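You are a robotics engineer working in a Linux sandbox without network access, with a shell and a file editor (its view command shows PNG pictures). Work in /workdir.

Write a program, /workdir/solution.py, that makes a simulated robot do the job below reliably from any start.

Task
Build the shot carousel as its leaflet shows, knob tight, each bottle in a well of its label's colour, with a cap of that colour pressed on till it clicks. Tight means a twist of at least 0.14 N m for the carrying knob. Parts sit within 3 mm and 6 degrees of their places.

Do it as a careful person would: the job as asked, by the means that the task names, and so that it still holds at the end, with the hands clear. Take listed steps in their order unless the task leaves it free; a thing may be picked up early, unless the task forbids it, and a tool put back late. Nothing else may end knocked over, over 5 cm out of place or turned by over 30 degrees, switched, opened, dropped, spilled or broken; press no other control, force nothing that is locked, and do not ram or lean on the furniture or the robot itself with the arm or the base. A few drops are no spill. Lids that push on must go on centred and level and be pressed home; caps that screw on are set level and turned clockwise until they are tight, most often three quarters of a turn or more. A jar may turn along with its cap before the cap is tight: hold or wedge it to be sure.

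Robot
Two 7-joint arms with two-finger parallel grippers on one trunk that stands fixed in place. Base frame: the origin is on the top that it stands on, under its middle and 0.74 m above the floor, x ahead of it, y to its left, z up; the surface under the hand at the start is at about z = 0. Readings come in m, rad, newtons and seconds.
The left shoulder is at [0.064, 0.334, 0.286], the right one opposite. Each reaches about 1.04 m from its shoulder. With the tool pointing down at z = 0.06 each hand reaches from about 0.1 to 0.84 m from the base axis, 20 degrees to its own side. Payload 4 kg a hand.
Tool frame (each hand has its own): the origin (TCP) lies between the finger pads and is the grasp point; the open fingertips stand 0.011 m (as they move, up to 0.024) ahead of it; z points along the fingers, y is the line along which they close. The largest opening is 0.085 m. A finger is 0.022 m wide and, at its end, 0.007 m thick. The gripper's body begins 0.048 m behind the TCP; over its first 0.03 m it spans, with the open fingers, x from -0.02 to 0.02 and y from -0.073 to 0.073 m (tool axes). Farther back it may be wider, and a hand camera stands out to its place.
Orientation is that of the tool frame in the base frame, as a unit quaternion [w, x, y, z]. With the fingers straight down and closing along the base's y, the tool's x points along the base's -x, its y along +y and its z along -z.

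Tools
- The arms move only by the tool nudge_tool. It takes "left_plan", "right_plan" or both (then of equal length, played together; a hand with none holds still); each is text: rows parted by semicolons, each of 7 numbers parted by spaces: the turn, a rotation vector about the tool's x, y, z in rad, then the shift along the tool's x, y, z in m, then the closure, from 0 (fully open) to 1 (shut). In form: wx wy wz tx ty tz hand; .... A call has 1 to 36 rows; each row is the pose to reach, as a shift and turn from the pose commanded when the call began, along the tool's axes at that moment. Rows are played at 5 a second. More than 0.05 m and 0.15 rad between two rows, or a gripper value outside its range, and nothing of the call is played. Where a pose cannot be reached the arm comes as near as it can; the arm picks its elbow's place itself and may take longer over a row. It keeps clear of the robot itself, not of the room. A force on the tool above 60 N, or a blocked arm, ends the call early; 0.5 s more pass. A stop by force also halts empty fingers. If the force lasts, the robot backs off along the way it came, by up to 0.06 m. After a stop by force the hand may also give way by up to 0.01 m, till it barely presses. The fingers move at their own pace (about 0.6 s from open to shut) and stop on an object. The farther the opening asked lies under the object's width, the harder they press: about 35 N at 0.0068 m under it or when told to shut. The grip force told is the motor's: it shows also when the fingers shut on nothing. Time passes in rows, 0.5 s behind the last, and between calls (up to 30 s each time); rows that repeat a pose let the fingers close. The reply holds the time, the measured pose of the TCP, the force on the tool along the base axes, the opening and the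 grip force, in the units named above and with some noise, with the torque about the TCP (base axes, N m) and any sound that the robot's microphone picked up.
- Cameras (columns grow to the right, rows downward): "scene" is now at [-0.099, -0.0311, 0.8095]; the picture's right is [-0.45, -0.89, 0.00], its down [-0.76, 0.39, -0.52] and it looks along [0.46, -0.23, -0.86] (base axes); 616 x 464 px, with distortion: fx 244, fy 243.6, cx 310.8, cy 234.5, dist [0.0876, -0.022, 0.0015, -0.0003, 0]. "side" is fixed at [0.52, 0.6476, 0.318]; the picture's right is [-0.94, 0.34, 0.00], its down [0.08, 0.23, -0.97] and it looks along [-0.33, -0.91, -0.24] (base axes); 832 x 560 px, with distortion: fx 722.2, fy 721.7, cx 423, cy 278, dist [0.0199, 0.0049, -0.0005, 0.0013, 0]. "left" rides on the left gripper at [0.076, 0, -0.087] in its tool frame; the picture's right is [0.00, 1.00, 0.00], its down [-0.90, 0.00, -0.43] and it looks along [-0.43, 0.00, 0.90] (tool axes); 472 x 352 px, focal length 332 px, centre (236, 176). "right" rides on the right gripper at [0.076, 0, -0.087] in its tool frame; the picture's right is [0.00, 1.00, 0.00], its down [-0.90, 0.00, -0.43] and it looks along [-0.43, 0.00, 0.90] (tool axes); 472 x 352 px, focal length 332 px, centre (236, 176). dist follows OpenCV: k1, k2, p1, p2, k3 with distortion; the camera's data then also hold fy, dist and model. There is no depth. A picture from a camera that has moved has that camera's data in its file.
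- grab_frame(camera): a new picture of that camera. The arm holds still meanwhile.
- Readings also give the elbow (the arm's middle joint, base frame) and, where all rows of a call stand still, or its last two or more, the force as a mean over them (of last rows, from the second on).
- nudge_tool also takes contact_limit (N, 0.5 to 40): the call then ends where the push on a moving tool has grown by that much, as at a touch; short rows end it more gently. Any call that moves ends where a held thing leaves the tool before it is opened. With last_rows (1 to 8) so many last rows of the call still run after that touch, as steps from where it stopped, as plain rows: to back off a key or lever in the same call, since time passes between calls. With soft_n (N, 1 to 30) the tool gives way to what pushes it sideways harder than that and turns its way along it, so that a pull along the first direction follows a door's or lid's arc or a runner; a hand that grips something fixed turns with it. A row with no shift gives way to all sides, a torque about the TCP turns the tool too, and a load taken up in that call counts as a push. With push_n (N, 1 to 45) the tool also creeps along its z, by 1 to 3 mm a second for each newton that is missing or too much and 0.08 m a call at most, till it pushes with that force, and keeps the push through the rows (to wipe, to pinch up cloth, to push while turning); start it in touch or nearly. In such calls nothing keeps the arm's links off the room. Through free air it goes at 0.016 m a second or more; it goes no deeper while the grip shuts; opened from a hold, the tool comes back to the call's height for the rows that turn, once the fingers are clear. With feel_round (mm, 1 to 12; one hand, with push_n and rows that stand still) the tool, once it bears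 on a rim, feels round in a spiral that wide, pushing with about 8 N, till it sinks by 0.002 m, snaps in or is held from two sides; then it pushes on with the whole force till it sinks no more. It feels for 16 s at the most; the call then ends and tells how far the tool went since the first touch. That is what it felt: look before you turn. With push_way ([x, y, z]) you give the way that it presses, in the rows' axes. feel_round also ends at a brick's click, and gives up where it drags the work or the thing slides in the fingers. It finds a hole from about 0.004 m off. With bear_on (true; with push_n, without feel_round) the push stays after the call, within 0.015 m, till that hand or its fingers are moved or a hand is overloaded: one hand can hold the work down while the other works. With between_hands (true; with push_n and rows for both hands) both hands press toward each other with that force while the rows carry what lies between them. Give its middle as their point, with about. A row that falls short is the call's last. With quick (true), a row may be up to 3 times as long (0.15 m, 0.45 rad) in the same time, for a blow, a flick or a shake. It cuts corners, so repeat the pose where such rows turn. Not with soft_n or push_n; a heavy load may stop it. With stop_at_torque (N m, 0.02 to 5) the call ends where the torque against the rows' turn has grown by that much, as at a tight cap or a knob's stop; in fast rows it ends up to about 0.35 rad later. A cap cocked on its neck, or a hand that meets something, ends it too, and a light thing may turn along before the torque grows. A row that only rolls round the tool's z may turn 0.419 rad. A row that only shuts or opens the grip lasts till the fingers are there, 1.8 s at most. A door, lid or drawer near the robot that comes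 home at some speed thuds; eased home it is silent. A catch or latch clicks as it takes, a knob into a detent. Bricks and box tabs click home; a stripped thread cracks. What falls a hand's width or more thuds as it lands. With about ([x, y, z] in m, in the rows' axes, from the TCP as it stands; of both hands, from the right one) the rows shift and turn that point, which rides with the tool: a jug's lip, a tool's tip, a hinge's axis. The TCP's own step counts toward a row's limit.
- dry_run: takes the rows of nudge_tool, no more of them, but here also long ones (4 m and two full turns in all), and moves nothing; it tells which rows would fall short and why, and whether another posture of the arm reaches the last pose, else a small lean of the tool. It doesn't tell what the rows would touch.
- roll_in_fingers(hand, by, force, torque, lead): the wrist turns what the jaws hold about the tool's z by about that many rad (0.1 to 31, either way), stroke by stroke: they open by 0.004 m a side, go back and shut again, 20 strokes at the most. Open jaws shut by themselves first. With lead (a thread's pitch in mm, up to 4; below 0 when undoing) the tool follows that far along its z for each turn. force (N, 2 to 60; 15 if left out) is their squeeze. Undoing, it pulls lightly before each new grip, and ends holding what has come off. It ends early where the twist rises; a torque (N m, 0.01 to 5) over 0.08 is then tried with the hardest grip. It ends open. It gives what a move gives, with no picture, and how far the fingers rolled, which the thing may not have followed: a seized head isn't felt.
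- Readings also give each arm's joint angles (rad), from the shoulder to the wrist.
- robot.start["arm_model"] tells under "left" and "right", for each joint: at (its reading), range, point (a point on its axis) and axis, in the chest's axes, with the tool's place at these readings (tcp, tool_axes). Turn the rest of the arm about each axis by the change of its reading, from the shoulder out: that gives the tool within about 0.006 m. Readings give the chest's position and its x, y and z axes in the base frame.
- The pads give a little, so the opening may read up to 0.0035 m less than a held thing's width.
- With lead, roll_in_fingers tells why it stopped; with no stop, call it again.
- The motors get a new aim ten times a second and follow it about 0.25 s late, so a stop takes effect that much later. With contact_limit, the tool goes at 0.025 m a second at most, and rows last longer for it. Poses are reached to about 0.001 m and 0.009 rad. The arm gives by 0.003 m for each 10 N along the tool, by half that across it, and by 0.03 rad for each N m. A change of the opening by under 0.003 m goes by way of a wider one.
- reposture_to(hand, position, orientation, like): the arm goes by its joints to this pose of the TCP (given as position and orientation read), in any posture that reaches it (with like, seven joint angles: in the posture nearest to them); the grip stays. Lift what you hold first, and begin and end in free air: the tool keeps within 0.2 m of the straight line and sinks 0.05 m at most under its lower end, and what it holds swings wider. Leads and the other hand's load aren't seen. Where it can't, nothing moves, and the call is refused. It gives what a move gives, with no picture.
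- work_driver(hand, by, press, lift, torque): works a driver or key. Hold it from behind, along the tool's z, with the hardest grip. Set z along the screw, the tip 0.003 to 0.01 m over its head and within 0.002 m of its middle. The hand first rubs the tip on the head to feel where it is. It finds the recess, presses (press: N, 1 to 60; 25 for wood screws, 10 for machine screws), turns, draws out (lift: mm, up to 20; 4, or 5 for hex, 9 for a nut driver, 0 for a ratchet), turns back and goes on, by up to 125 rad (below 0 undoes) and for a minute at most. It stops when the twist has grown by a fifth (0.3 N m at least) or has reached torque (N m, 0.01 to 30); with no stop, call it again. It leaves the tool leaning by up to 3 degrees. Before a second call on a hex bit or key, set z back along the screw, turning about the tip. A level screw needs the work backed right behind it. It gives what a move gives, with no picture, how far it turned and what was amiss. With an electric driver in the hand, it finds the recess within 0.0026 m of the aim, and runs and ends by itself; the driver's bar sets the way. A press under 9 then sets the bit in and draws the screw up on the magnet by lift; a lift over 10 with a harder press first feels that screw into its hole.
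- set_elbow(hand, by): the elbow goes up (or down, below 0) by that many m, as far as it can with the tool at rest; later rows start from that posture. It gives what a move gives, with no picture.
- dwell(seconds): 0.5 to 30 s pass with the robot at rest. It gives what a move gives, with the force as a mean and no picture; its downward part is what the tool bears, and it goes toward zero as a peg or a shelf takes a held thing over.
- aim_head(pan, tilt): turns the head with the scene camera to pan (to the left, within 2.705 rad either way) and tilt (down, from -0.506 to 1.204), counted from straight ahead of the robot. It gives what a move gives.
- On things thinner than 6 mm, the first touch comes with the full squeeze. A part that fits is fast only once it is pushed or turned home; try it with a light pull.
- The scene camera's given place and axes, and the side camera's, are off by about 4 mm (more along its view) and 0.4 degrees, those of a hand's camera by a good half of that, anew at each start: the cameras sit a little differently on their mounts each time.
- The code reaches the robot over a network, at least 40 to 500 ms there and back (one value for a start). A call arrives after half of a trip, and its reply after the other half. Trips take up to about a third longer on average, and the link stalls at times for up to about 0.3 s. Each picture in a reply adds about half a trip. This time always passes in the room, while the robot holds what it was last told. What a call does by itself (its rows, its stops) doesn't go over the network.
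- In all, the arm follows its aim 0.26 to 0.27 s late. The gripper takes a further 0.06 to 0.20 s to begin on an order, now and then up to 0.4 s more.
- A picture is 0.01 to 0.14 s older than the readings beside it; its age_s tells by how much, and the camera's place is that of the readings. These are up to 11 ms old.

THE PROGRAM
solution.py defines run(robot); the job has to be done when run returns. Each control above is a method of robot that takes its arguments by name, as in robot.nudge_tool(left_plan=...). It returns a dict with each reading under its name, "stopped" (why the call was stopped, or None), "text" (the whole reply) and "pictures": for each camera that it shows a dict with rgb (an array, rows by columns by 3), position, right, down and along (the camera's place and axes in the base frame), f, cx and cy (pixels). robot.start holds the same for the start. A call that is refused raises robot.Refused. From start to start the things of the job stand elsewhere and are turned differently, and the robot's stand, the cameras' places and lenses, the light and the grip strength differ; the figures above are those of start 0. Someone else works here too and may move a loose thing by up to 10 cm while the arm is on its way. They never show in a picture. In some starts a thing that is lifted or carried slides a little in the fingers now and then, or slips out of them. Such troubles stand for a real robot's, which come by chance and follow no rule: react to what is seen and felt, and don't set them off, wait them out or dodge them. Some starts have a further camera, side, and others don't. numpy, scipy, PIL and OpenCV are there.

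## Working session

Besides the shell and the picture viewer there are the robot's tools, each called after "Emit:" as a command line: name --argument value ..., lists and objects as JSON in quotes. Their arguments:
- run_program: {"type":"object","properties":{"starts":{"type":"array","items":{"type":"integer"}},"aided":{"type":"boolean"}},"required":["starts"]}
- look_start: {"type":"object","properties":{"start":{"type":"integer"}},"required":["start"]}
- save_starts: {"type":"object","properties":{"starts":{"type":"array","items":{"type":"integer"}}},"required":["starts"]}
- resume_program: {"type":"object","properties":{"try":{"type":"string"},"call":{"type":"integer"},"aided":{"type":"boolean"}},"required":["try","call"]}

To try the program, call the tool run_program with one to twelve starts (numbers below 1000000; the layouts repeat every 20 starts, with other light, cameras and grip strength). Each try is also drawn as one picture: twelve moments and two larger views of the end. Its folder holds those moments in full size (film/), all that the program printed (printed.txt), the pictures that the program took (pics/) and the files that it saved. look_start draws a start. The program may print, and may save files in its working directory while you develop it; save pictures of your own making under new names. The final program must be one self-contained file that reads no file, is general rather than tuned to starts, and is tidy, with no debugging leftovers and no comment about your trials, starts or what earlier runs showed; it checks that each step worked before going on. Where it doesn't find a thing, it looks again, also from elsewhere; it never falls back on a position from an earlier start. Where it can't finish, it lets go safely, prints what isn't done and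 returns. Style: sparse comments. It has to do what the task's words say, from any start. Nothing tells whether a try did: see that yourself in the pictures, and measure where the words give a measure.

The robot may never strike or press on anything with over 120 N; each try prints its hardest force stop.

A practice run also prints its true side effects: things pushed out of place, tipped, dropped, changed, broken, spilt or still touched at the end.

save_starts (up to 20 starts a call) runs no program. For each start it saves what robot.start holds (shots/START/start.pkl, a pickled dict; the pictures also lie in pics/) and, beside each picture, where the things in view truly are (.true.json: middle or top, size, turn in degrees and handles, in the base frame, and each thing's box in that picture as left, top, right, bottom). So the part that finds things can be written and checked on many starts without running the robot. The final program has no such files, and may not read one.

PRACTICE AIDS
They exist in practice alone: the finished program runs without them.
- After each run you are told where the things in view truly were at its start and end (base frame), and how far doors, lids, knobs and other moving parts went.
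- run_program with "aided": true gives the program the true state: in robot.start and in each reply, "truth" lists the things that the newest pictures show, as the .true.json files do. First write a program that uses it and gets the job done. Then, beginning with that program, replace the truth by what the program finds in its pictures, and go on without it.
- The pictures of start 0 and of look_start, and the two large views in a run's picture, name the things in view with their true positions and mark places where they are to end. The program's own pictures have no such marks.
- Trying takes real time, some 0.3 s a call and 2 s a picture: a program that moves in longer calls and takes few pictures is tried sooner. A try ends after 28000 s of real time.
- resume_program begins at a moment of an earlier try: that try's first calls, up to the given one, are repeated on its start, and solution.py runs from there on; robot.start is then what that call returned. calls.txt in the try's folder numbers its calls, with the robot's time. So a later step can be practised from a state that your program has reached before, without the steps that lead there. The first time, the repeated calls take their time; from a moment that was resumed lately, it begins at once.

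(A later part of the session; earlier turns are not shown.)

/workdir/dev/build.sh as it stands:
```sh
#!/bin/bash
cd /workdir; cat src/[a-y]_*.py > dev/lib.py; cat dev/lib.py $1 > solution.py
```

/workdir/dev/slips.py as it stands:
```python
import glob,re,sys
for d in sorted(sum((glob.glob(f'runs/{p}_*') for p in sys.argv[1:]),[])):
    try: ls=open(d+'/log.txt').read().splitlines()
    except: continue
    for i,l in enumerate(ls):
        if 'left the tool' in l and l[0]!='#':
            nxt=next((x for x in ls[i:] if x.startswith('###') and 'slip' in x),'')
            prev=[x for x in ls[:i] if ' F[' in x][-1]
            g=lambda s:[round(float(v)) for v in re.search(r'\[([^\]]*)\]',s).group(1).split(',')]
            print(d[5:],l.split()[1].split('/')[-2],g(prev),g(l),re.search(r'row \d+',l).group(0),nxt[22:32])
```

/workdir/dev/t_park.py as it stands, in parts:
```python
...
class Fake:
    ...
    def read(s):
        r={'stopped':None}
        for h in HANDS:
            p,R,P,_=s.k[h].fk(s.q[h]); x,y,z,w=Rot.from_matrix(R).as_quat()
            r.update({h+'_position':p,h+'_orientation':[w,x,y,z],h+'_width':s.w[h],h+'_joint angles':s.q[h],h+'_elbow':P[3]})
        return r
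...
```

View /tmp/m.png

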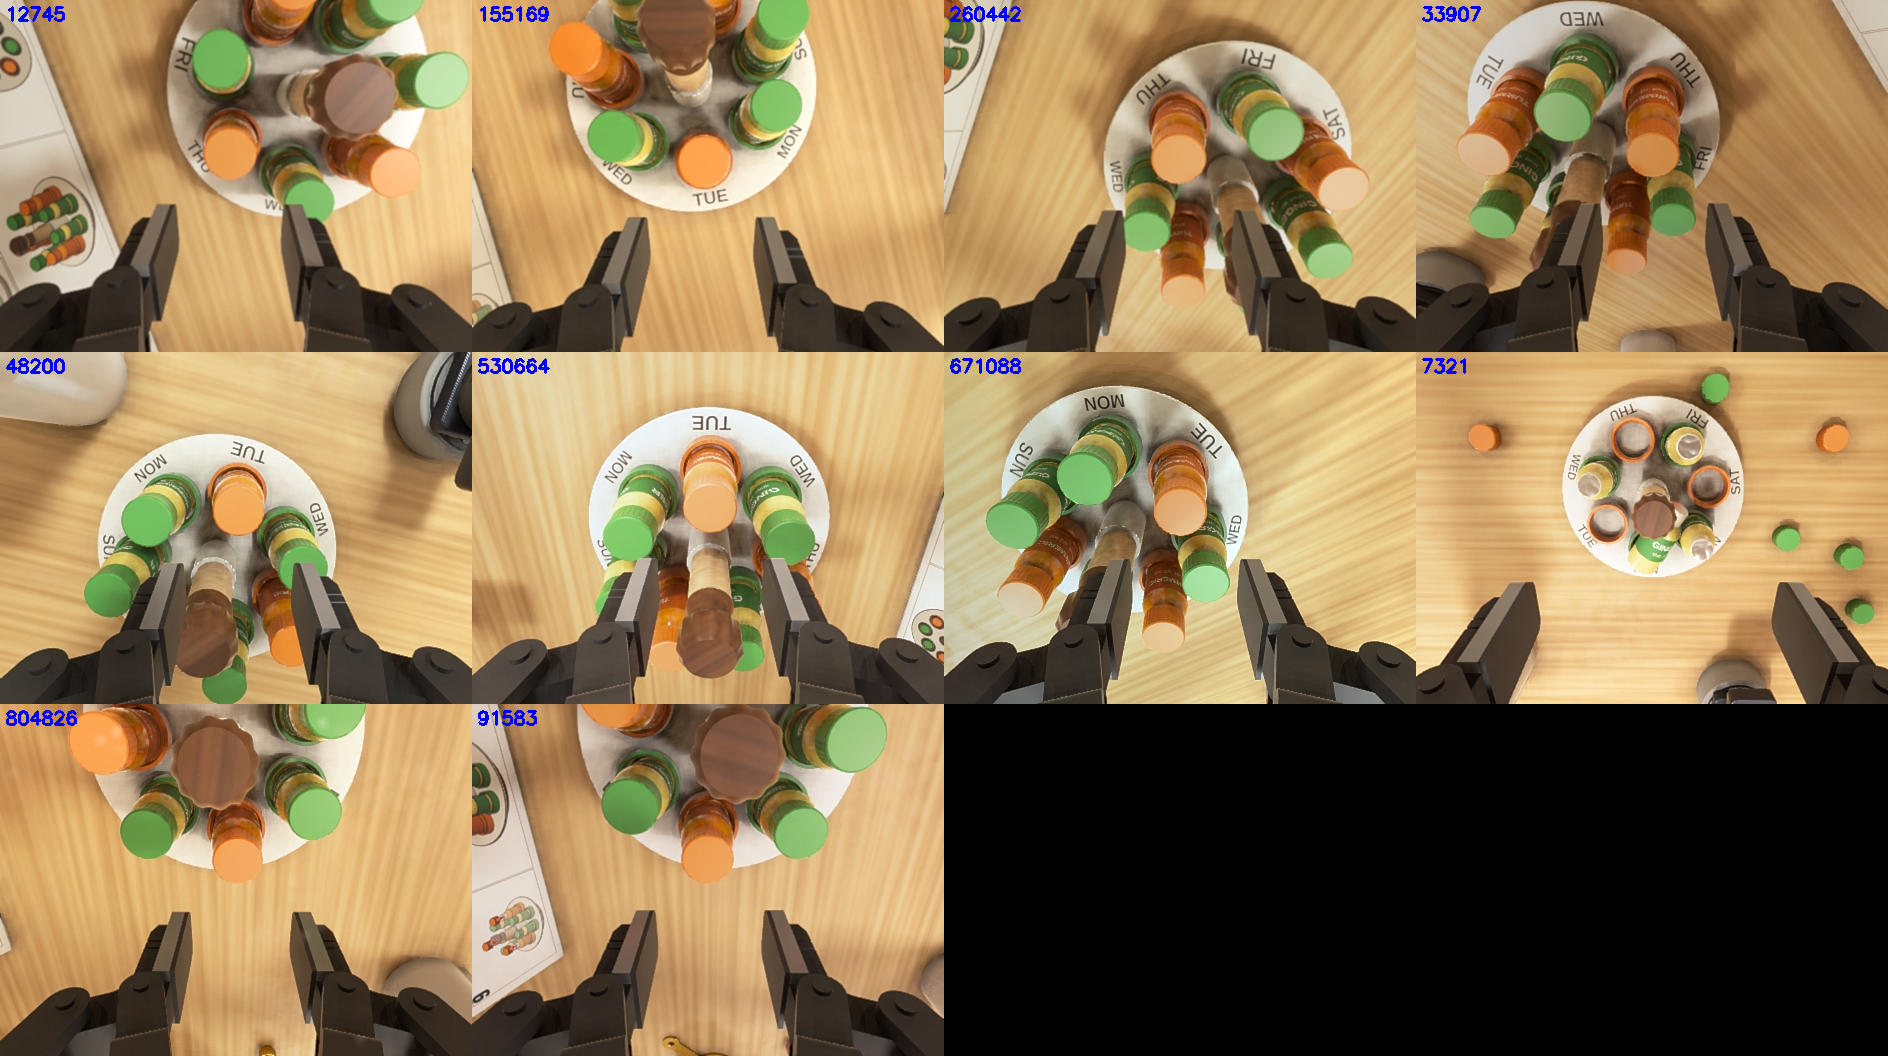

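```bash
cd /workdir && cat src/j_job.py src/h_look.py
```

```text
# ---------------------------------------------------------------- handling

class Handler(Planner):
    """Picks parts up and sets them down. Held is the part in the tool's frame, taken the grip that took it."""

    def __init__(self, robot):
        super().__init__(robot)
        self.held = self.taken = None

    def held_part(self):
        return self.held.moved(*self.arms.frame(self.hand))

    def hold(self, part):
        self.held = in_tool_frame(part, *self.arms.frame(self.hand))
        self.held.p[1] = 0

    def check_hold(self):
        if self.arms.width(self.hand) < self.taken.part.grip_width - 3.5 * MM:
            self.arms.grip(self.hand, 0)
        if self.arms.width(self.hand) < 4 * MM:
            fallen, self.held = self.held_part(), None
            self.world.loose[fallen.put_on(at_height(fallen.p, 0.0))] = self.world.loose[self.taken.part] = 0
            raise Trouble(f"the {fallen.kind.name} has slipped out of the fingers")

    def look_at_held(self):
        """Takes a picture and follows any slide of the part. Returns the picture and whether the hold is still good."""
        view = self.picture()
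        self.check_hold()
        before = self.held_part()
        part, support = find_slide(view, before)
        seen = support > 0.85 * part.kind.least_support
        if seen:
            self.hold(read_label(view, part))
        return view, seen and norm(part.axes[:, 2] - before.axes[:, 2]) < 0.12 and norm(part.middle - before.middle) < 0.4 * part.kind.height

    def carry(self, pose):
        floor = 0.11 + self.arms.frame(self.hand)[0][2] - self.held_part().spot[2]
        return self.travel(self.hand, pose, self.world.cylinders(), self.held.spheres(), floor)

    def approach(self, grip):
        """Brings the open hand before the part and takes a picture."""
        self.change_to(grip.hand)
        self.arms.set_opening(grip.hand, grip.part.grip_width + PICK_SLACK)
        if not self.travel(grip.hand, backed_off(grip.pose), self.world.cylinders()):
            raise Trouble(f"there is no way to the {grip.part.kind.name}")
        return self.picture()

    def reach_round(self, part, pose):
        if self.arms.move(self.hand, pose, step=0.005, contact_limit=5):
            raise Trouble(f"the fingers met something at the {part.kind.name}")

    def close_on(self, part, pose):
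        hand, arms = self.hand, self.arms
        arms.settle(hand, pose, within=MM)
        arms.grip(hand, 0)
        if abs(arms.width(hand) - part.grip_width) > 3.5 * MM:
            arms.grip(hand, part.grip_width + PICK_SLACK)
            raise Trouble(f"the fingers did not close on the {part.kind.name}")

    def make_sure(self, grip):
        """Brings the hand before the part, and looks whether it is still there."""
        world, part = self.world, grip.part
        self.failed.append(grip.pose)
        votes, stance = world.loose[part], part.axes[:, 2]
        world.update(self.approach(grip))
        seen = world.loose.get(part, 0) > votes
        if seen and part.axes[:, 2] @ stance < 0.9:
            raise Trouble(f"the {part.kind.name} is turned another way than it seemed")
        world.loose[part] = 0
        if not seen:
            raise Trouble(f"the {part.kind.name} is not where it was")

    def push(self, grip):
        _, hand, part, pose, stroke = grip
        offset = pose.p - part.p
        self.make_sure(grip)
        pose = pose._replace(p=part.p + offset)
        self.arms.grip(hand, 0)
        self.reach_round(part, pose)
        self.arms.move(hand, pose.shifted(stroke), step=0.005, contact_limit=3)
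        part.p = part.p + (self.arms.pose(hand).p - pose.p - RUN_UP * unit(stroke)) * [1, 1, 0]
        self.withdraw()
        self.arms.grip(hand, part.grip_width + PICK_SLACK)

    def pick(self, grip):
        _, hand, part, pose, lift = grip
        world, arms = self.world, self.arms
        self.make_sure(grip)
        pose = grip_pose(part, pose.yaw, pose.pitch)
        gaps = self.space.clearance(hand, [backed_off(pose, by) for by in (0, 0.02, 0.05)], hand_spheres(arms.width(hand)),
                                    world.cylinders(but=part), self.other_arm(hand))
        if gaps.min() < -1.5 * MM:
            raise Trouble(f"something stands too near the {part.kind.name}")
        self.reach_round(part, pose)
        self.close_on(part, pose)
        self.failed.pop()
        del world.loose[part]
        self.hold(part)
        self.taken = grip._replace(pose=pose)
        arms.move(hand, pose.shifted(lift), step=0.025)
        self.check_hold()

    def lower(self, pose, force):
        self.arms.move(self.hand, pose, step=0.004, contact_limit=force)
        self.check_hold()
        return self.held_part().spot[2]

    def raise_held(self, height):
        if (rise := height - self.held_part().spot[2]) > 0.002:
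            self.arms.move(self.hand, self.arms.pose(self.hand).shifted(rise * UP), step=0.02)
        self.check_hold()

    def let_go(self):
        self.arms.grip(self.hand, self.taken.part.grip_width + RELEASE_SLACK)
        self.held = None
        self.withdraw()

    def withdraw(self):
        self.arms.move(self.hand, backed_off(self.arms.pose(self.hand)), step=0.025)

    def try_spot(self, spot, yaw):
        """Sets the held part down there, if the spot looks and feels free."""
        if not self.carry(rest_pose(self.held, spot + 0.11 * UP, yaw)):
            return False
        self.world.update(self.look_at_held()[0], [self.held_part()])
        pose = rest_pose(self.held, spot, yaw)
        landed = carried(self.held, pose)
        if not (self.world.has_room(landed) and self.roomy(self.hand, landed, [pose], self.taken.part.grip_width + RELEASE_SLACK)):
            return False
        if not any(self.lower(pose.shifted(-0.002 * UP), force) < gap for force, gap in ((3, 0.004), (6, 0.004), (9, 0.014))):
            self.raise_held(0.11)
            return False
        self.world.loose[landed] = 1
        self.let_go()
        self.world.update(self.picture())
        return True

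    def set_down(self):
        for choosy in (True, False):
            spots = iter(self.free_spots(self.taken.part))
            for _ in range(8):
                choice = self.plan_release(self.hand, self.held, self.taken.part, spots, choosy)
                if choice and self.try_spot(*choice):
                    return
        self.put_back()

    def put_back(self):
        """Lowers the held part to where it was taken or, with no way there, onto whatever is under it."""
        _, hand, _, pose, lift = self.taken
        self.failed += [pose, pose]
        if not self.carry(pose.shifted(lift)):
            pose = self.arms.pose(hand).shifted(-self.held_part().spot[2] * UP)
        self.lower(pose, 4)
        self.world.loose[self.held_part()] = 0
        self.let_go()

    def move_aside(self, parts):
        """Puts one of the parts in a handier place; if they are hemmed in, moves a neighbour or pushes one of them."""
        def plan_clearing(reach):
            neighbours = [other for part in parts for other in self.world.neighbours(part, reach)[:3] if other not in parts]
            return next(filter(None, (self.plan_aside([other]) for other in neighbours)), None)

        if not (grip := self.plan_aside(parts)):
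            self.hemmed_in = parts
            grip = plan_clearing(CLEARING / 2)
        if not grip and (stroke := next(filter(None, map(self.plan_push, parts)), None)):
            return self.push(stroke)
        if not (grip := grip or plan_clearing(CLEARING)):
            raise Trouble(f"no hand can get at the {parts[0].kind.name}")
        self.pick(grip)
        return self.set_down()

    def get_clear(self):
        """Leaves the work and frees the hand."""
        hand = self.hand
        if self.held:
            self.check_hold()
            over_carousel = norm((self.held_part().p - self.world.built[0].p)[:2]) < TURNTABLE.radius + self.held.kind.radius
            self.raise_held(0.185 if over_carousel else 0.11)
            self.set_down()
        elif self.arms.pose(hand).p[2] < 0.11 or cylinder_distance(self.arms.pose(hand).p, self.world.cylinders()) < 0.04:
            self.withdraw()


# ---------------------------------------------------------------- the job

class Builder(Handler):
    def __init__(self, robot):
        super().__init__(robot)
        self.regrips = 0
        self.knob_turned, self.knob_tight = 0.0, False

    def hover(self):
        """Brings the held part over a free place and looks at both. Returns the place and the tool's yaw."""
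        kind, world = self.held.kind, self.world
        for _ in range(3):
            grips = self.grips(self.hand, world.places(kind), rest_pose(self.held, UP).pitch, RELEASE_SLACK)
            for grip in grips[:12:4]:
                if self.carry(rest_pose(self.held, at_height(grip.part.p, hover_height(grip.part)), grip.pose.yaw)):
                    break
            else:
                raise Trouble(f"the {kind.name} cannot reach its place as it is held")
            view, well_held = self.look_at_held()
            if self.held.kind is not kind:
                raise Trouble(f"what is held is no {kind.name}")
            if not well_held and self.regrips < 3:
                self.regrips += 1
                raise Trouble(f"the {kind.name} has slid too far in the fingers")
            if kind is not TURNTABLE and not world.update(view, [self.held_part()]):
                raise Trouble("the carousel is not where it was")
            if kind in CAP.values():
                bottle = min(world.built, key=lambda part: norm(part.point(CAP_SEAT) - grip.part.p))
                bottle.p = (recognise(view, bottle, [*world.parts(but=bottle), self.held_part()], 0.003) or bottle).p
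            place = min(world.places(kind), key=lambda place: norm(place.p - grip.part.p))
            if norm(place.p - grip.part.p) < 0.008:
                return place, grip.pose.yaw
        raise Trouble("the carousel does not stand still")

    def clicked(self):
        return any(sound in self.arms.heard for sound in ("snap", "click"))

    def insert(self, place, yaw):
        """Lowers the held part to its place, feeling for the opening where it catches. Returns whether it went in."""
        kind, hand, arms = place.kind, self.hand, self.arms
        mouth = FOOT.height if kind in STACK else place.p[2] + WELL_TOP - WELL_FLOOR
        inside = max((mouth + place.p[2]) / 2, mouth - 0.028)
        high, above, seated = (rest_pose(self.held, at_height(place.p, z), yaw) for z in (hover_height(place) - 0.008, mouth + 0.005, place.p[2]))
        arms.heard = ""
        if not arms.follow(hand, [[arms.pose(hand), high, above]], step=0.005, contact_limit=8):
            arms.settle(hand, above)
        self.check_hold()
        for attempt in range(3):
            entered = self.held_part().spot[2] < mouth - 0.004
            if attempt == 2 and kind is not TURNTABLE and kind not in CAP.values():
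                arms.press(hand, 8, feel_round=2 if entered else 4)
            here = arms.pose(hand)
            goal = here._replace(p=at_height(here.p, max(seated.p[2], OVER_SPINDLE) - 1.5 * MM))
            if self.lower(goal, 8 if entered else 4) < inside or (kind in CAP.values() and self.clicked()):
                return True
        self.raise_held(hover_height(place))
        return False

    def press_cap(self):
        for force in (15, 30):
            self.arms.press(self.hand, force)
            if self.clicked():
                return
        raise Trouble("the cap did not click")

    def free_turn(self, way):
        """How far the hand can turn on the spot, anticlockwise (1) or clockwise (-1)."""
        hand, pose = self.hand, self.arms.pose(self.hand)
        angles = np.arange(0, max(1.9 - way * self.space.roll(hand, pose), 0.25), 0.1)
        poses = [pose._replace(yaw=pose.yaw + way * angle) for angle in angles]
        gaps = self.space.clearance(hand, poses, hand_spheres(0.05), [], self.other_arm(hand), self.arms.joints(hand))
        return angles[np.minimum.accumulate(gaps) > min(gaps[0], 0.005) - 0.002][-1]

    def start_thread(self):
        spot, yaw = self.held_part().spot, self.arms.pose(self.hand).yaw
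        self.knob_turned = self.free_turn(-1)
        poses = [rest_pose(self.held, spot, yaw - angle) for angle in np.linspace(0, self.knob_turned, 12)]
        self.arms.follow(self.hand, [poses], push_n=5)

    def tighten_knob(self):
        """Runs the knob down in strokes till it is snug, then tightens it while bearing on the foot."""
        arms, (knob,) = self.arms, self.world.mounted(KNOB)
        grip = next((grip for hand in self.hands() for grip in self.grips(hand, [knob], 0.0)), None)
        if not grip or not self.world.update(self.approach(grip)):
            raise Trouble("the knob cannot be reached")
        hand, snug = self.hand, False
        self.reach_round(knob, grip_pose(knob, grip.pose.yaw, 0.0))
        for _ in range(30):
            arms.twist(hand, -self.free_turn(1), 0.4)
            self.close_on(knob, grip_pose(knob, arms.pose(hand).yaw, 0.0))
            stroke, roll, gripped_at = self.free_turn(-1), self.space.roll(hand, arms.pose(hand)), arms.frame(hand)[0]
            if snug:
                arms.press(hand, 7)
                snug = self.knob_tight = arms.twist(hand, min(stroke, 0.65), 0.02, push_n=7, stop_at_torque=KNOB_TORQUE)
            else:
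                rate = 0.4 if self.knob_turned + stroke < 0.8 * KNOB_TURN else 0.12
                snug = arms.twist(hand, stroke, rate, push_n=5, stop_at_torque=0.1)
            self.knob_turned += roll - self.space.roll(hand, arms.pose(hand))
            knob.p = (gripped_at + arms.frame(hand)[0]) / 2
            knob.p[2] = STACK[KNOB] - KNOB_LEAD * min(self.knob_turned, KNOB_TURN) / TAU
            arms.grip(hand, KNOB.grip_width + PICK_SLACK)
            if self.knob_tight:
                break
        self.withdraw()
        if not self.knob_tight or self.knob_turned < 0.6 * KNOB_TURN:
            self.knob_tight = False
            raise Impasse("the knob does not run down its thread")
        self.world.update(self.picture())

    def add(self, grip):
        kind = grip.part.kind
        self.pick(grip)
        for _ in range(2):
            place, yaw = self.hover()
            if self.insert(place, yaw):
                break
        else:
            raise Trouble(f"the {kind.name} does not go down to its place")
        if kind in CAP.values():
            self.press_cap()
        if kind is KNOB:
            self.start_thread()
        self.let_go()
        if not self.is_filled(place, self.picture()):
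            if kind not in CAP.values():
                raise Trouble(f"the {kind.name} is not seen in its place")
            self.world.mount(place)

    def step(self):
        """Does the next thing that brings the job on."""
        world = self.world
        if not world.built:
            return self.take_stock()
        self.hemmed_in = []
        self.clear_doubts()
        if world.mounted(KNOB) and not self.knob_tight:
            return self.tighten_knob()
        kind = next(kind for kind in LEAFLET_ORDER if world.unmounted(kind))
        self.search(kind)
        if kind is TURNTABLE:
            in_the_way = [part for part in world.neighbours(world.built[0], kind.radius + 0.008) if part.kind is not kind]
            if in_the_way:
                return self.move_aside(in_the_way[:1])
        parts = [part for part in world.found(kind) if not part.is_on_table] or world.found(kind)
        if grip := self.plan_direct(parts):
            return self.add(grip)
        return self.move_aside(parts)

    def not_done(self):
        left = [f"{self.world.unmounted(kind)} x {kind.name} not in place" for kind in LEAFLET_ORDER if self.world.unmounted(kind)]
        return left + ["knob not tight"] * (not self.knob_tight)

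    def advance(self):
        """Works until one more item of the job is done."""
        left, upset = self.not_done(), False
        self.regrips = 0
        for _ in range(MOST_STEPS):
            try:
                if upset:
                    self.get_clear()
                    self.find_carousel()
                upset = False
                self.step()
            except Trouble as trouble:
                print(f"Trying again: {trouble}.")
                upset = True
            if not upset and self.not_done() != left:
                return
        raise Impasse("the same step keeps failing")

    def finish(self):
        for step in (self.get_clear, self.get_clear, lambda: self.park(self.hand, self.world.cylinders())):
            try:
                step()
            except (Trouble, self.robot.Refused) as trouble:
                print(f"While getting clear: {trouble}.")


def run(robot):
    builder = Builder(robot)
    try:
        builder.measure_room()
        while builder.not_done():
            builder.advance()
    except (Trouble, Impasse, robot.Refused) as trouble:
        print(f"Stopping: {trouble}.")
    if builder.space.room:
        builder.finish()
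    left = builder.not_done()
    print(f"Not done: {'; '.join(left)}." if left else "The carousel is built.")
class Looker(Mover):
    """Keeps the world up to date with the hands' cameras."""

    ANYTHING = [(0, 0, 2, 0, 0.18)]

    def __init__(self, robot):
        super().__init__(robot)
        self.world = World(self.space)
        self.hand = "right"

    def hands(self):
        return sorted(HANDS, key=lambda hand: hand != self.hand)

    def change_to(self, hand):
        if hand != self.hand:
            self.park(self.hand, self.world.cylinders())
            self.hand = hand

    def picture(self):
        hand = self.hand
        self.arms.call("dwell", seconds=0.5)
        picture = self.robot.grab_frame(camera=hand)["pictures"][hand]
        return HandView(picture, hand, self.arms.frame(hand), self.arms.width(hand), self.world.mounts[hand])

    def view_of(self, target, distance, hands=None, facing=None):
        """Brings an empty hand's camera over the target, if possible facing that way."""
        things = self.ANYTHING if distance > 0.35 else np.vstack([self.world.cylinders(), (0, 0, 2, 0, 0.09)])
        poses = []
        for pitch, yaw in product((0.1, -0.2, 0.4), YAWS):
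            axes = tool_axes(yaw, pitch)
            eye = target - distance * axes @ CAMERA_AIM
            if self.space.has_view(eye, target):
                poses.append(Pose(eye - axes @ CAMERA_AT, yaw, pitch))
        for hand in (hands or self.hands()) if poses else ():
            here = self.arms.pose(hand)
            gaps = self.space.clearance(hand, poses, hand_spheres(OPEN), things, self.other_arm(hand))
            costs = [self.space.effort(hand, here, q) + 30 * q.pitch if facing is None
                     else abs(wrap(q.yaw - facing)) + 3 * abs(q.pitch) for q in poses]
            for i in [i for i in np.argsort(costs) if gaps[i] > 0.01][:3]:
                self.change_to(hand)
                if self.travel(hand, poses[i], things):
                    if self.arms.width(hand) < 0.08:
                        self.arms.grip(hand, OPEN)
                    return self.picture()
        return None

    def survey(self, facing=None):
        """Yields pictures from all over the table."""
        for row, y in enumerate(self.space.room.right + np.array([0.72, 0.44, 0.17])):
            for x in (0.14, 0.33, 0.52)[::1 if row % 2 else -1]:
                if view := self.view_of(np.array([x, y, 0.02]), 0.42, HANDS if y > 0.05 else HANDS[::-1], facing):
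                    self.world.update(view)
                    yield view

    def measure_room(self):
        pan, tilt = self.robot.start["head pan, tilt"]
        views = []
        for aside in (0, -0.4, 0.4):
            if aside:
                for hand in HANDS:
                    self.arms.call("set_elbow", hand=hand, by=0.2)
                self.arms.call("aim_head", pan=pan + aside, tilt=tilt)
            views.append(View(self.robot.grab_frame(camera="scene")["pictures"]["scene"]))
            self.space.room = find_room(views)
            if self.space.room:
                break
        else:
            raise Impasse("the table's edges were not found")
        for hand in HANDS:
            self.park(hand, self.ANYTHING)
        views.append(View(self.robot.grab_frame(camera="scene")["pictures"]["scene"]))
        self.space.room = find_room(views) or self.space.room

    def take_stock(self):
        """Finds the parts, then the cameras' true places from close looks at them from several sides."""
        world = self.world
        views = list(self.survey())
        more = chain(self.survey(np.pi), self.survey(0.0))
        while any(map(world.missing, KINDS)) and (view := next(more, None)):
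            views.append(view)
        if world.missing(FOOT) or world.missing(TURNTABLE):
            raise Impasse("the foot or the turntable was not found")
        self.space.room.left = world.found(TURNTABLE)[0].p[1] + TURNTABLE.radius + 0.03
        parts = [part for kind in KINDS for part in world.found(kind)]
        for hand in self.hands():
            handy = self.space.shoulder[hand] * [1, 0.3, 0] + [0.3, 0, 0]
            spot = at_height(min(parts, key=lambda part: norm(part.p - handy)).p, 0.05)
            away = bearing(spot - self.space.shoulder[hand])
            views += filter(None, [self.view_of(spot, 0.25, [hand], away + roll) for roll in (1.1, np.pi, TAU - 1.1)])
        world.mounts, shifts = find_mounts(views, parts)
        for part, shift in zip(parts, shifts):
            part.p = part.p + shift
        world.mount(parts[0])

    def is_filled(self, place, view):
        """Looks whether a part sits in this place, from other sides if need be."""
        for turned in (2.0, -2.0, None):
            if view and self.world.check_place(view, place):
                self.world.update(view)
                return True
            view = turned and self.view_of(place.middle, 0.3, facing=self.arms.pose(self.hand).yaw + turned)
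        return False

    def find_carousel(self):
        """Looks where the carousel stands, and whether a part that is missed has come to sit in its place."""
        world = self.world
        if not world.built:
            return
        for view in chain([self.view_of(at_height(world.base().p, 0.05), 0.38)], self.survey(), self.survey(np.pi)):
            for place in world.places(TURNTABLE) if view and world.mounted(RING) and world.missing(TURNTABLE) else ():
                world.check_place(view, place)
            if view and world.update(view):
                break
        else:
            raise Impasse("the carousel was not found")
        kind = next(filter(world.unmounted, LEAFLET_ORDER))
        for place in world.places(kind):
            if kind not in CAP.values() and world.missing(kind) and world.seen_at(view, place):
                self.is_filled(place, view)

    def clear_doubts(self):
        """Looks again, from another side, wherever a part was missed or only glimpsed."""
        world = self.world
        for _ in range(6):
            for part in world.doubts()[-1:]:
                votes = world.loose[part]
                roll = self.space.roll(self.hand, self.arms.pose(self.hand))
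                if view := self.view_of(part.middle, 0.36, facing=self.arms.pose(self.hand).yaw - 1.2 * np.sign(roll)):
                    world.update(view)
                if world.loose.get(part) == votes:
                    world.loose[part] -= 1

    def search(self, kind):
        """Looks all over the table for what is missing of this kind."""
        views = chain(self.survey(), self.survey(np.pi), self.survey(0.0))
        while self.world.missing(kind) and next(views, None):
            self.clear_doubts()
        if not self.world.found(kind):
            raise Impasse(f"no loose {kind.name} was found")
```

```bash
cd /workdir && dev/build.sh dev/rec_job.py && python3 -c "import ast;ast.parse(open('solution.py').read())" && cat dev/rec_job.py
```

```text
import pickle as _pk,time as _tm,sys as _sys
class _Rec:
    def __init__(s,robot):
        s._r=robot; s.start=robot.start; s.Refused=robot.Refused; s.last=robot.start; s.n=0; s.f=open('log.txt','w')
    def __getattr__(s,name):
        f=getattr(s._r,name)
        def g(**k):
            fr=_sys._getframe(1); st=[]; b=None
            while fr:
                n=fr.f_code.co_name
                if isinstance(fr.f_locals.get('self'),Builder): b=fr.f_locals['self']
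                if n not in ('call','play','follow','add'): st.append(n)
                fr=fr.f_back
            s.n+=1
            try: r=f(**k)
            except Exception as e:
                s.f.write(f'{s.n} {name} REFUSED {e} {k}\n'); s.f.flush(); raise
            h=k.get('hand') or ('left' if 'left_plan' in k else 'right' if 'right_plan' in k else b.hand)
            o=f"{s.n} {'/'.join(st[::-1][-4:])}"
            if 'left_position' in r:
                s.last=r
                if name!='dwell': s.f.write(f"{o} t{r['t']:.0f} {h[0]} {(np.array(r[h+'_position'])*1000).round(1).tolist()} E{(np.array(r[h+'_elbow'][:2])*1000).round().astype(int).tolist()} F{r[h+'_force']} Tz{r[h+'_wrist_torque'][2]} w{r[h+'_width']*1000:.1f} {r.get('heard') or ''} {(r['stopped'] or '').split('; the commanded')[0]}\n")
            if name=='dry_run' and 'short' in r['text']: s.f.write(f"{o} {r['text']}\n")
            if name=='grab_frame':
                T=lambda p:(p.kind.name,p.p,p.axes)
                _pk.dump({**s.last,**r,'state':dict(loose=[(T(p),n) for p,n in b.world.loose.items()],built=[T(p) for p in b.world.built],held=b.held and T(b.held),mounts=b.world.mounts,room=b.space.room and vars(b.space.room),where=o,origin=b.taken and T(b.taken.part),knob=(b.knob_turned,b.knob_tight),closure=b.arms.closure)},open(f'g{s.n:04d}.pkl','wb'))
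                s.f.write(f"{o} PIC held={b.held and (b.held.kind.name,(b.held.p*1000).round(1).tolist(),round(float(b.held.axes[0,2]),3))}\n")
            s.f.flush()
            return r
        return g
_run=run
_print=print
def run(robot):
    global print
    t0=_tm.time(); rec=_Rec(robot)
    def print(*a):
        if 'Trying' not in a[0] and 'DROP' not in a[0]: _print(f'[{rec.n}]',*a)
        rec.f.write('### '+' '.join(map(str,a))+'\n')
    _run(rec); _print('real',round(_tm.time()-t0),'cpu',round(_tm.process_time()))
```

Emit:
run_program --starts '[7321,91583,804826,155169,260442,33907]'

```text
start 7321: the program ran to its end; ended at 1172 s after 632 calls; force stops 0; side effects: none; picture: runs/033_start7321/film.png
truly, at the start (base frame, m): carousel foot middle [0.298, 0.115, 0.075], turned -86.0 degrees; bearing ring middle [0.436, 0.169, 0.006], turned -80.0 degrees; day turntable middle [0.244, 0.337, 0.027], turned -80.0 degrees; ginger shot bottle middle [0.126, 0.097, 0.042], turned 143.0 degrees; turmeric shot bottle middle [0.115, -0.07, 0.042], turned 89.0 degrees; ginger shot bottle middle [0.28, -0.139, 0.042], turned -79.0 degrees; turmeric shot bottle middle [0.326, -0.013, 0.042], turned 80.0 degrees; ginger shot bottle middle [0.443, -0.27, 0.042], turned 31.0 degrees; turmeric shot bottle middle [0.521, -0.19, 0.042], turned 45.0 degrees; ginger shot bottle middle [0.321, -0.323, 0.042], turned -90.0 degrees; column sleeve middle [0.447, -0.182, 0.025], turned 141.0 degrees; green shot cap middle [0.131, -0.169, 0.009], turned 114.0 degrees; orange shot cap middle [0.361, -0.1, 0.009], turned -173.0 degrees; green shot cap middle [0.211, -0.142, 0.009], turned 35.0 degrees; orange shot cap middle [0.17, 0.014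, 0.009], turned 57.0 degrees; green shot cap middle [0.236, -0.057, 0.009], turned 30.0 degrees
truly, at the end (base frame, m): carousel foot middle [0.299, 0.115, 0.075], turned -86.0 degrees; bearing ring middle [0.299, 0.114, 0.026], turned -113.0 degrees; day turntable middle [0.298, 0.115, 0.059], turned -92.0 degrees; ginger shot bottle middle [0.234, 0.117, 0.08], turned 160.0 degrees; turmeric shot bottle middle [0.356, 0.139, 0.08], turned 48.0 degrees; ginger shot bottle middle [0.353, 0.086, 0.08], turned -78.0 degrees; turmeric shot bottle middle [0.261, 0.166, 0.08], turned 78.0 degrees; ginger shot bottle middle [0.314, 0.176, 0.08], turned 93.0 degrees; turmeric shot bottle middle [0.31, 0.053, 0.08], turned 107.0 degrees; ginger shot bottle middle [0.256, 0.067, 0.08], turned -12.0 degrees; column sleeve middle [0.298, 0.115, 0.111], turned -172.0 degrees; green shot cap middle [0.256, 0.067, 0.116], turned 103.0 degrees; orange shot cap middle [0.31, 0.053, 0.116], turned 175.0 degrees; green shot cap middle [0.353, 0.086, 0.116], turned 63.0 degrees; orange shot cap middle [0.261, 0.166, 0.116], turned 29.0 degrees; green shot cap middle [0.234, 0.117, 0.116], turned 47.0 degrees
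[632] The carousel is built.
real 1673 cpu 90

start 91583: the program ran to its end; ended at 1180 s after 627 calls; force stops 0; side effects: none; picture: runs/033_start91583/film.png
truly, at the start (base frame, m): carousel foot middle [0.35, 0.069, 0.075], turned -95.0 degrees; bearing ring middle [0.475, 0.185, 0.006], turned -90.0 degrees; day turntable middle [0.321, 0.298, 0.027], turned -89.0 degrees; ginger shot bottle middle [0.175, 0.02, 0.042], turned -171.0 degrees; turmeric shot bottle middle [0.307, -0.331, 0.042], turned 72.0 degrees; ginger shot bottle middle [0.25, -0.202, 0.042], turned 79.0 degrees; turmeric shot bottle middle [0.421, -0.235, 0.042], turned 171.0 degrees; ginger shot bottle middle [0.153, -0.118, 0.042], turned 95.0 degrees; turmeric shot bottle middle [0.417, -0.086, 0.042], turned -24.0 degrees; ginger shot bottle middle [0.428, -0.371, 0.042], turned -110.0 degrees; column sleeve middle [0.36, -0.056, 0.025], turned 0.0 degrees; green shot cap middle [0.249, -0.129, 0.009], turned -72.0 degrees; orange shot cap middle [0.416, -0.164, 0.009], turned 122.0 degrees; green shot cap middle [0.357, -0.151, 0.009], turned 87.0 degrees; orange shot cap middle [0.086, -0.208, 0.009], turned 30.0 degrees; green shot cap middle [0.153, -0.203, 0.009], turned -99.0 degrees
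truly, at the end (base frame, m): carousel foot middle [0.35, 0.069, 0.075], turned -95.0 degrees; bearing ring middle [0.35, 0.069, 0.026], turned -118.0 degrees; day turntable middle [0.35, 0.069, 0.059], turned -123.0 degrees; ginger shot bottle middle [0.298, 0.105, 0.08], turned -160.0 degrees; turmeric shot bottle middle [0.343, 0.132, 0.08], turned 177.0 degrees; ginger shot bottle middle [0.397, 0.113, 0.08], turned 124.0 degrees; turmeric shot bottle middle [0.412, 0.06, 0.08], turned 171.0 degrees; ginger shot bottle middle [0.382, 0.016, 0.08], turned 125.0 degrees; turmeric shot bottle middle [0.329, 0.01, 0.08], turned 35.0 degrees; ginger shot bottle middle [0.29, 0.051, 0.08], turned -65.0 degrees; column sleeve middle [0.35, 0.069, 0.111], turned 21.0 degrees; green shot cap middle [0.382, 0.016, 0.116], turned -42.0 degrees; orange shot cap middle [0.343, 0.132, 0.116], turned -178.0 degrees; green shot cap middle [0.29, 0.051, 0.116], turned 117.0 degrees; orange shot cap middle [0.412, 0.06, 0.116], turned 0.0 degrees; green shot cap middle [0.298, 0.105, 0.116], turned -75.0 degrees
[627] The carousel is built.
real 1663 cpu 70

start 804826: the program ran to its end; ended at 1523 s after 713 calls; force stops 0; side effects: none; picture: runs/033_start804826/film.png
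truly, at the start (base frame, m): carousel foot middle [0.299, 0.051, 0.075], turned -95.0 degrees; bearing ring middle [0.477, 0.193, 0.006], turned -103.0 degrees; day turntable middle [0.297, 0.284, 0.027], turned -104.0 degrees; ginger shot bottle middle [0.146, 0.081, 0.042], turned 66.0 degrees; turmeric shot bottle middle [0.365, -0.188, 0.042], turned 34.0 degrees; ginger shot bottle middle [0.233, -0.32, 0.042], turned -115.0 degrees; turmeric shot bottle middle [0.412, -0.122, 0.042], turned -15.0 degrees; ginger shot bottle middle [0.491, -0.051, 0.042], turned 155.0 degrees; turmeric shot bottle middle [0.596, -0.258, 0.042], turned -113.0 degrees; ginger shot bottle middle [0.251, -0.191, 0.042], turned 54.0 degrees; column sleeve middle [0.444, 0.02, 0.025], turned 173.0 degrees; green shot cap middle [0.28, -0.069, 0.009], turned 80.0 degrees; orange shot cap middle [0.17, -0.33, 0.009], turned -113.0 degrees; green shot cap middle [0.392, -0.342, 0.009], turned -41.0 degrees; orange shot cap middle [0.216, -0.094, 0.009], turned -77.0 degrees; green shot cap middle [0.114, -0.025, 0.009], turned -159.0 degrees
truly, at the end (base frame, m): carousel foot middle [0.299, 0.051, 0.075], turned -95.0 degrees; bearing ring middle [0.298, 0.051, 0.026], turned -151.0 degrees; day turntable middle [0.299, 0.051, 0.059], turned -120.0 degrees; ginger shot bottle middle [0.245, 0.082, 0.08], turned 66.0 degrees; turmeric shot bottle middle [0.361, 0.045, 0.08], turned 32.0 degrees; ginger shot bottle middle [0.241, 0.027, 0.08], turned 37.0 degrees; turmeric shot bottle middle [0.28, -0.01, 0.08], turned 15.0 degrees; ginger shot bottle middle [0.333, -0.001, 0.08], turned -175.0 degrees; turmeric shot bottle middle [0.289, 0.114, 0.08], turned -9.0 degrees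; ginger shot bottle middle [0.342, 0.096, 0.08], turned 65.0 degrees; column sleeve middle [0.298, 0.051, 0.111], turned -172.0 degrees; green shot cap middle [0.241, 0.027, 0.116], turned 94.0 degrees; orange shot cap middle [0.361, 0.045, 0.116], turned -180.0 degrees; green shot cap middle [0.333, -0.001, 0.116], turned 34.0 degrees; orange shot cap middle [0.28, -0.01, 0.116], turned -62.0 degrees; green shot cap middle [0.342, 0.096, 0.116], turned -85.0 degrees
[713] The carousel is built.
real 1942 cpu 82

start 155169: the program ran to its end; ended at 988 s after 556 calls; force stops 0; side effects: none; picture: runs/033_start155169/film.png
truly, at the start (base frame, m): carousel foot middle [0.32, 0.107, 0.075], turned -92.0 degrees; bearing ring middle [0.49, 0.279, 0.006], turned -92.0 degrees; day turntable middle [0.326, 0.351, 0.027], turned -89.0 degrees; ginger shot bottle middle [0.244, -0.031, 0.042], turned 156.0 degrees; turmeric shot bottle middle [0.382, -0.109, 0.042], turned -172.0 degrees; ginger shot bottle middle [0.298, -0.28, 0.042], turned -87.0 degrees; turmeric shot bottle middle [0.445, -0.196, 0.042], turned 68.0 degrees; ginger shot bottle middle [0.47, -0.094, 0.042], turned 146.0 degrees; turmeric shot bottle middle [0.23, -0.183, 0.042], turned 19.0 degrees; ginger shot bottle middle [0.559, -0.199, 0.042], turned 91.0 degrees; column sleeve middle [0.498, 0.095, 0.025], turned 40.0 degrees; green shot cap middle [0.275, -0.114, 0.009], turned 115.0 degrees; orange shot cap middle [0.309, -0.013, 0.009], turned 109.0 degrees; green shot cap middle [0.062, -0.207, 0.009], turned -48.0 degrees; orange shot cap middle [0.12, -0.12, 0.009], turned -94.0 degrees; green shot cap middle [0.23, -0.264, 0.009], turned 5.0 degrees
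truly, at the end (base frame, m): carousel foot middle [0.32, 0.107, 0.075], turned -92.0 degrees; bearing ring middle [0.32, 0.107, 0.026], turned -139.0 degrees; day turntable middle [0.32, 0.107, 0.059], turned -135.0 degrees; ginger shot bottle middle [0.256, 0.101, 0.08], turned 155.0 degrees; turmeric shot bottle middle [0.287, 0.054, 0.08], turned -159.0 degrees; ginger shot bottle middle [0.374, 0.14, 0.08], turned -43.0 degrees; turmeric shot bottle middle [0.328, 0.169, 0.08], turned 83.0 degrees; ginger shot bottle middle [0.341, 0.047, 0.08], turned 115.0 degrees; turmeric shot bottle middle [0.379, 0.086, 0.08], turned 82.0 degrees; ginger shot bottle middle [0.276, 0.152, 0.08], turned -179.0 degrees; column sleeve middle [0.319, 0.107, 0.111], turned 34.0 degrees; green shot cap middle [0.341, 0.047, 0.116], turned 129.0 degrees; orange shot cap middle [0.287, 0.054, 0.116], turned 169.0 degrees; green shot cap middle [0.374, 0.14, 0.116], turned 74.0 degrees; orange shot cap middle [0.379, 0.086, 0.116], turned -3.0 degrees; green shot cap middle [0.276, 0.152, 0.116], turned 19.0 degrees
[556] The carousel is built.
real 1446 cpu 62

start 260442: the program ran to its end; ended at 1063 s after 572 calls; force stops 0; side effects: none; picture: runs/033_start260442/film.png
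truly, at the start (base frame, m): carousel foot middle [0.328, 0.07, 0.075], turned -87.0 degrees; bearing ring middle [0.466, 0.292, 0.006], turned -99.0 degrees; day turntable middle [0.309, 0.273, 0.027], turned -90.0 degrees; ginger shot bottle middle [0.382, -0.277, 0.042], turned 89.0 degrees; turmeric shot bottle middle [0.079, -0.208, 0.042], turned 108.0 degrees; ginger shot bottle middle [0.297, -0.21, 0.042], turned 82.0 degrees; turmeric shot bottle middle [0.369, -0.136, 0.042], turned -170.0 degrees; ginger shot bottle middle [0.331, -0.067, 0.042], turned 159.0 degrees; turmeric shot bottle middle [0.572, -0.313, 0.042], turned -157.0 degrees; ginger shot bottle middle [0.446, -0.208, 0.042], turned -161.0 degrees; column sleeve middle [0.453, 0.153, 0.025], turned 80.0 degrees; green shot cap middle [0.602, -0.227, 0.009], turned 105.0 degrees; orange shot cap middle [0.23, -0.069, 0.009], turned -58.0 degrees; green shot cap middle [0.393, -0.377, 0.009], turned 68.0 degrees; orange shot cap middle [0.192, -0.015, 0.009], turned -92.0 degrees; green shot cap middle [0.214, -0.197, 0.009], turned -179.0 degrees
truly, at the end (base frame, m): carousel foot middle [0.328, 0.07, 0.075], turned -87.0 degrees; bearing ring middle [0.328, 0.07, 0.026], turned -140.0 degrees; day turntable middle [0.327, 0.07, 0.059], turned -134.0 degrees; ginger shot bottle middle [0.379, 0.104, 0.08], turned 133.0 degrees; turmeric shot bottle middle [0.388, 0.05, 0.08], turned -12.0 degrees; ginger shot bottle middle [0.265, 0.061, 0.08], turned 80.0 degrees; turmeric shot bottle middle [0.294, 0.017, 0.08], turned -156.0 degrees; ginger shot bottle middle [0.348, 0.01, 0.08], turned 129.0 degrees; turmeric shot bottle middle [0.334, 0.133, 0.08], turned -127.0 degrees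; ginger shot bottle middle [0.282, 0.115, 0.08], turned -38.0 degrees; column sleeve middle [0.327, 0.07, 0.111], turned 41.0 degrees; green shot cap middle [0.282, 0.115, 0.116], turned 89.0 degrees; orange shot cap middle [0.294, 0.017, 0.116], turned -61.0 degrees; green shot cap middle [0.379, 0.104, 0.116], turned 125.0 degrees; orange shot cap middle [0.334, 0.133, 0.116], turned -111.0 degrees; green shot cap middle [0.265, 0.061, 0.116], turned -137.0 degrees
[572] The carousel is built.
real 1534 cpu 57

start 33907: the program ran to its end; ended at 1067 s after 563 calls; force stops 0; side effects: none; picture: runs/033_start33907/film.png
truly, at the start (base frame, m): carousel foot middle [0.281, -0.048, 0.075], turned 6.0 degrees; bearing ring middle [0.391, 0.169, 0.006], turned 99.0 degrees; day turntable middle [0.219, 0.174, 0.027], turned -92.0 degrees; ginger shot bottle middle [0.277, -0.344, 0.042], turned 1.0 degrees; turmeric shot bottle middle [0.445, -0.453, 0.042], turned -34.0 degrees; ginger shot bottle middle [0.405, -0.234, 0.042], turned -40.0 degrees; turmeric shot bottle middle [0.39, -0.379, 0.042], turned -67.0 degrees; ginger shot bottle middle [0.409, -0.094, 0.042], turned -39.0 degrees; turmeric shot bottle middle [0.497, -0.114, 0.042], turned -68.0 degrees; ginger shot bottle middle [0.185, -0.378, 0.042], turned 26.0 degrees; column sleeve middle [0.41, -0.17, 0.025], turned 20.0 degrees; green shot cap middle [0.227, -0.182, 0.009], turned -109.0 degrees; orange shot cap middle [0.184, -0.301, 0.009], turned 176.0 degrees; green shot cap middle [0.259, -0.267, 0.009], turned 116.0 degrees; orange shot cap middle [0.127, -0.127, 0.009], turned -20.0 degrees; green shot cap middle [0.292, -0.437, 0.009], turned 137.0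 degrees
truly, at the end (base frame, m): carousel foot middle [0.281, -0.048, 0.075], turned 6.0 degrees; bearing ring middle [0.281, -0.048, 0.026], turned 46.0 degrees; day turntable middle [0.281, -0.048, 0.059], turned -108.0 degrees; ginger shot bottle middle [0.328, -0.091, 0.08], turned -14.0 degrees; turmeric shot bottle middle [0.258, 0.011, 0.08], turned 55.0 degrees; ginger shot bottle middle [0.23, -0.083, 0.08], turned -25.0 degrees; turmeric shot bottle middle [0.275, -0.111, 0.08], turned 8.0 degrees; ginger shot bottle middle [0.314, 0.007, 0.08], turned -24.0 degrees; turmeric shot bottle middle [0.344, -0.04, 0.08], turned -83.0 degrees; ginger shot bottle middle [0.22, -0.029, 0.08], turned 131.0 degrees; column sleeve middle [0.281, -0.048, 0.111], turned 36.0 degrees; green shot cap middle [0.328, -0.091, 0.116], turned -62.0 degrees; orange shot cap middle [0.275, -0.111, 0.116], turned -155.0 degrees; green shot cap middle [0.22, -0.029, 0.116], turned 102.0 degrees; orange shot cap middle [0.258, 0.011, 0.116], turned -6.0 degrees; green shot cap middle [0.314, 0.007, 0.116], turned -74.0 degrees
[563] The carousel is built.
real 1470 cpu 60
```

```bash
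cd /workdir; dev/ev 033; python3 dev/slips.py 033; cat runs/032_start33907/printed.txt; ls runs/032_start33907 runs/032_start33907/film; ls runs/032_start33907/pics | head -80
```

```text
155169: 151 fingers did not close on knob; 556 The carousel is built
260442: 531 fingers did not close on orange cap; 542 orange cap is turned another way than it seemed; 572 The carousel is built
33907: 152 fingers did not close on knob; 563 The carousel is built
7321: 526 orange cap slip; 557 orange cap is not where it was; 567 orange cap is not where it was; 632 The carousel is built
804826: 334 ginger slip; 589 fingers did not close on orange cap; 636 orange cap slip; 713 The carousel is built
91583: 140 turntable slip; 350 something stands too near ginger; 627 The carousel is built
033_start7321 carry [288, -235, 140] [356, 97, 207] row 15 orange cap
033_start804826 carry [233, -317, 206] [236, -9, 232] row 12 ginger bot
033_start804826 lower [205, -248, 140] [204, -247, 98] row 14 orange cap
033_start91583 pick [321, 299, 54] [321, 300, 164] row 7 turntable 
The carousel is built.
runs/032_start33907:
calls.txt
film
film.png
pics
printed.txt
solution.py

runs/032_start33907/film:
00_0s.png
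01_30s.png
02_70s.png
03_116s.png
04_162s.png
05_236s.png
06_366s.png
07_516s.png
08_674s.png
09_792s.png
10_926s.png
11_1061s.png
000_left.json
000_left.png
000_right.json
000_right.png
000_scene.json
000_scene.png
000_side.json
000_side.png
001_scene.json
001_scene.png
010_scene.json
010_scene.png
015_left.json
015_left.png
019_left.json
019_left.png
024_left.json
024_left.png
034_right.json
034_right.png
039_right.json
039_right.png
044_right.json
044_right.png
049_right.json
049_right.png
054_right.json
054_right.png
060_right.json
060_right.png
065_right.json
065_right.png
070_right.json
070_right.png
076_right.json
076_right.png
085_left.json
085_left.png
090_left.json
090_left.png
095_left.json
095_left.png
100_left.json
100_left.png
109_left.json
109_left.png
114_left.json
114_left.png
125_left.json
125_left.png
129_left.json
129_left.png
138_left.json
138_left.png
144_left.json
144_left.png
152_right.json
152_right.png
160_right.json
160_right.png
169_right.json
169_right.png
174_right.json
174_right.png
182_right.json
182_right.png
190_right.json
190_right.png
194_right.json
194_right.png
202_right.json
202_right.png
213_right.json
213_right.png
219_right.json
219_right.png
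295_right.json
295_right.png
301_right.json
301_right.png
```

```bash
cd /workdir && dev/lg 033_start33907 143 162 220; echo; dev/lg 033_start155169 143 160 220; python3 - <<'E'
import cv2,numpy as np
d='runs/032_start33907/'
ims=[cv2.imread(d+'film/'+n) for n in ['00_0s.png','02_70s.png','03_116s.png','04_162s.png','05_236s.png','06_366s.png']]
ims=[cv2.resize(i,(640,int(640*i.shape[0]/i.shape[1]))) for i in ims]
cv2.imwrite('/tmp/m.png',np.vstack([np.hstack(ims[:3]),np.hstack(ims[3:])]))
E
```

```text
143 step/let_go/withdraw/move t254 r [280.2, -50.1, 223.5] E[126, -274] F[-0.7, -0.5, 0.2] Tz0.0 w38.3  
145 run/advance/step/picture PIC held=None
147 pick/make_sure/approach/travel t260 r [564.3, -322.5, 131.3] E[310, -336] F[-0.4, -0.7, 0.5] Tz0.0 w51.9  
149 pick/make_sure/approach/picture PIC held=None
150 step/pick/reach_round/move t267 r [565.5, -321.1, 41.1] E[357, -339] F[0.0, -0.7, -1.0] Tz0.04 w51.8  
151 step/pick/close_on/grip t269 r [565.6, -321.1, 41.3] E[357, -339] F[-0.1, -1.0, -0.2] Tz-0.01 w0.3  
152 step/pick/close_on/grip t270 r [565.6, -321.1, 41.3] E[357, -339] F[0.6, 0.5, 0.2] Tz0.0 w51.6  
### Trying again: the fingers did not close on the knob.
153 advance/get_clear/withdraw/move t272 r [564.6, -320.6, 131.3] E[310, -337] F[-0.5, -0.9, -0.6] Tz0.01 w51.6  
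155 advance/find_carousel/view_of/travel t276 r [279.1, -51.1, 323.8] E[67, -331] F[-0.7, 0.9, -0.5] Tz0.01 w51.6  
156 advance/find_carousel/view_of/grip t277 r [278.9, -51.2, 323.9] E[67, -331] F[-0.1, -0.8, 0.7] Tz0.03 w85.3  
158 advance/find_carousel/view_of/picture PIC held=None
160 step/clear_doubts/view_of/travel t284 r [560.6, -322.2, 274.8] E[203, -325] F[0.1, 0.2, 0.6] Tz-0.01 w85.3  
162 step/clear_doubts/view_of/picture PIC held=None

143 run/advance/step/picture PIC held=None
145 pick/make_sure/approach/travel t239 l [445.3, 24.1, 129.6] E[296, 230] F[0.1, -0.4, 0.3] Tz0.0 w51.2  
147 pick/make_sure/approach/picture PIC held=None
148 step/pick/reach_round/move t246 l [446.0, 23.6, 40.1] E[331, 201] F[-0.1, -0.4, -0.7] Tz0.02 w51.2  
149 pick/close_on/settle/move t247 l [445.9, 22.3, 41.2] E[331, 201] F[0.9, 0.6, -0.9] Tz-0.01 w51.2  
150 step/pick/close_on/grip t248 l [446.0, 22.4, 41.1] E[331, 201] F[-0.6, 0.1, 0.3] Tz-0.01 w0.0  
151 step/pick/close_on/grip t249 l [446.0, 22.4, 41.1] E[331, 201] F[0.5, 0.1, -0.2] Tz0.04 w51.3  
### Trying again: the fingers did not close on the knob.
152 advance/get_clear/withdraw/move t251 l [445.1, 21.7, 131.4] E[294, 228] F[-0.1, 0.2, -0.2] Tz-0.01 w51.3  
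154 advance/find_carousel/view_of/travel t254 l [320.4, 107.1, 324.7] E[38, 338] F[0.2, -0.2, -0.1] Tz0.03 w51.3  
155 advance/find_carousel/view_of/grip t255 l [320.4, 106.9, 324.6] E[38, 338] F[-0.6, -0.1, -1.2] Tz0.0 w85.2  
157 advance/find_carousel/view_of/picture PIC held=None
159 step/clear_doubts/view_of/travel t263 l [515.0, 40.5, 265.6] E[291, 230] F[0.5, 0.0, -0.9] Tz0.04 w85.2  
```

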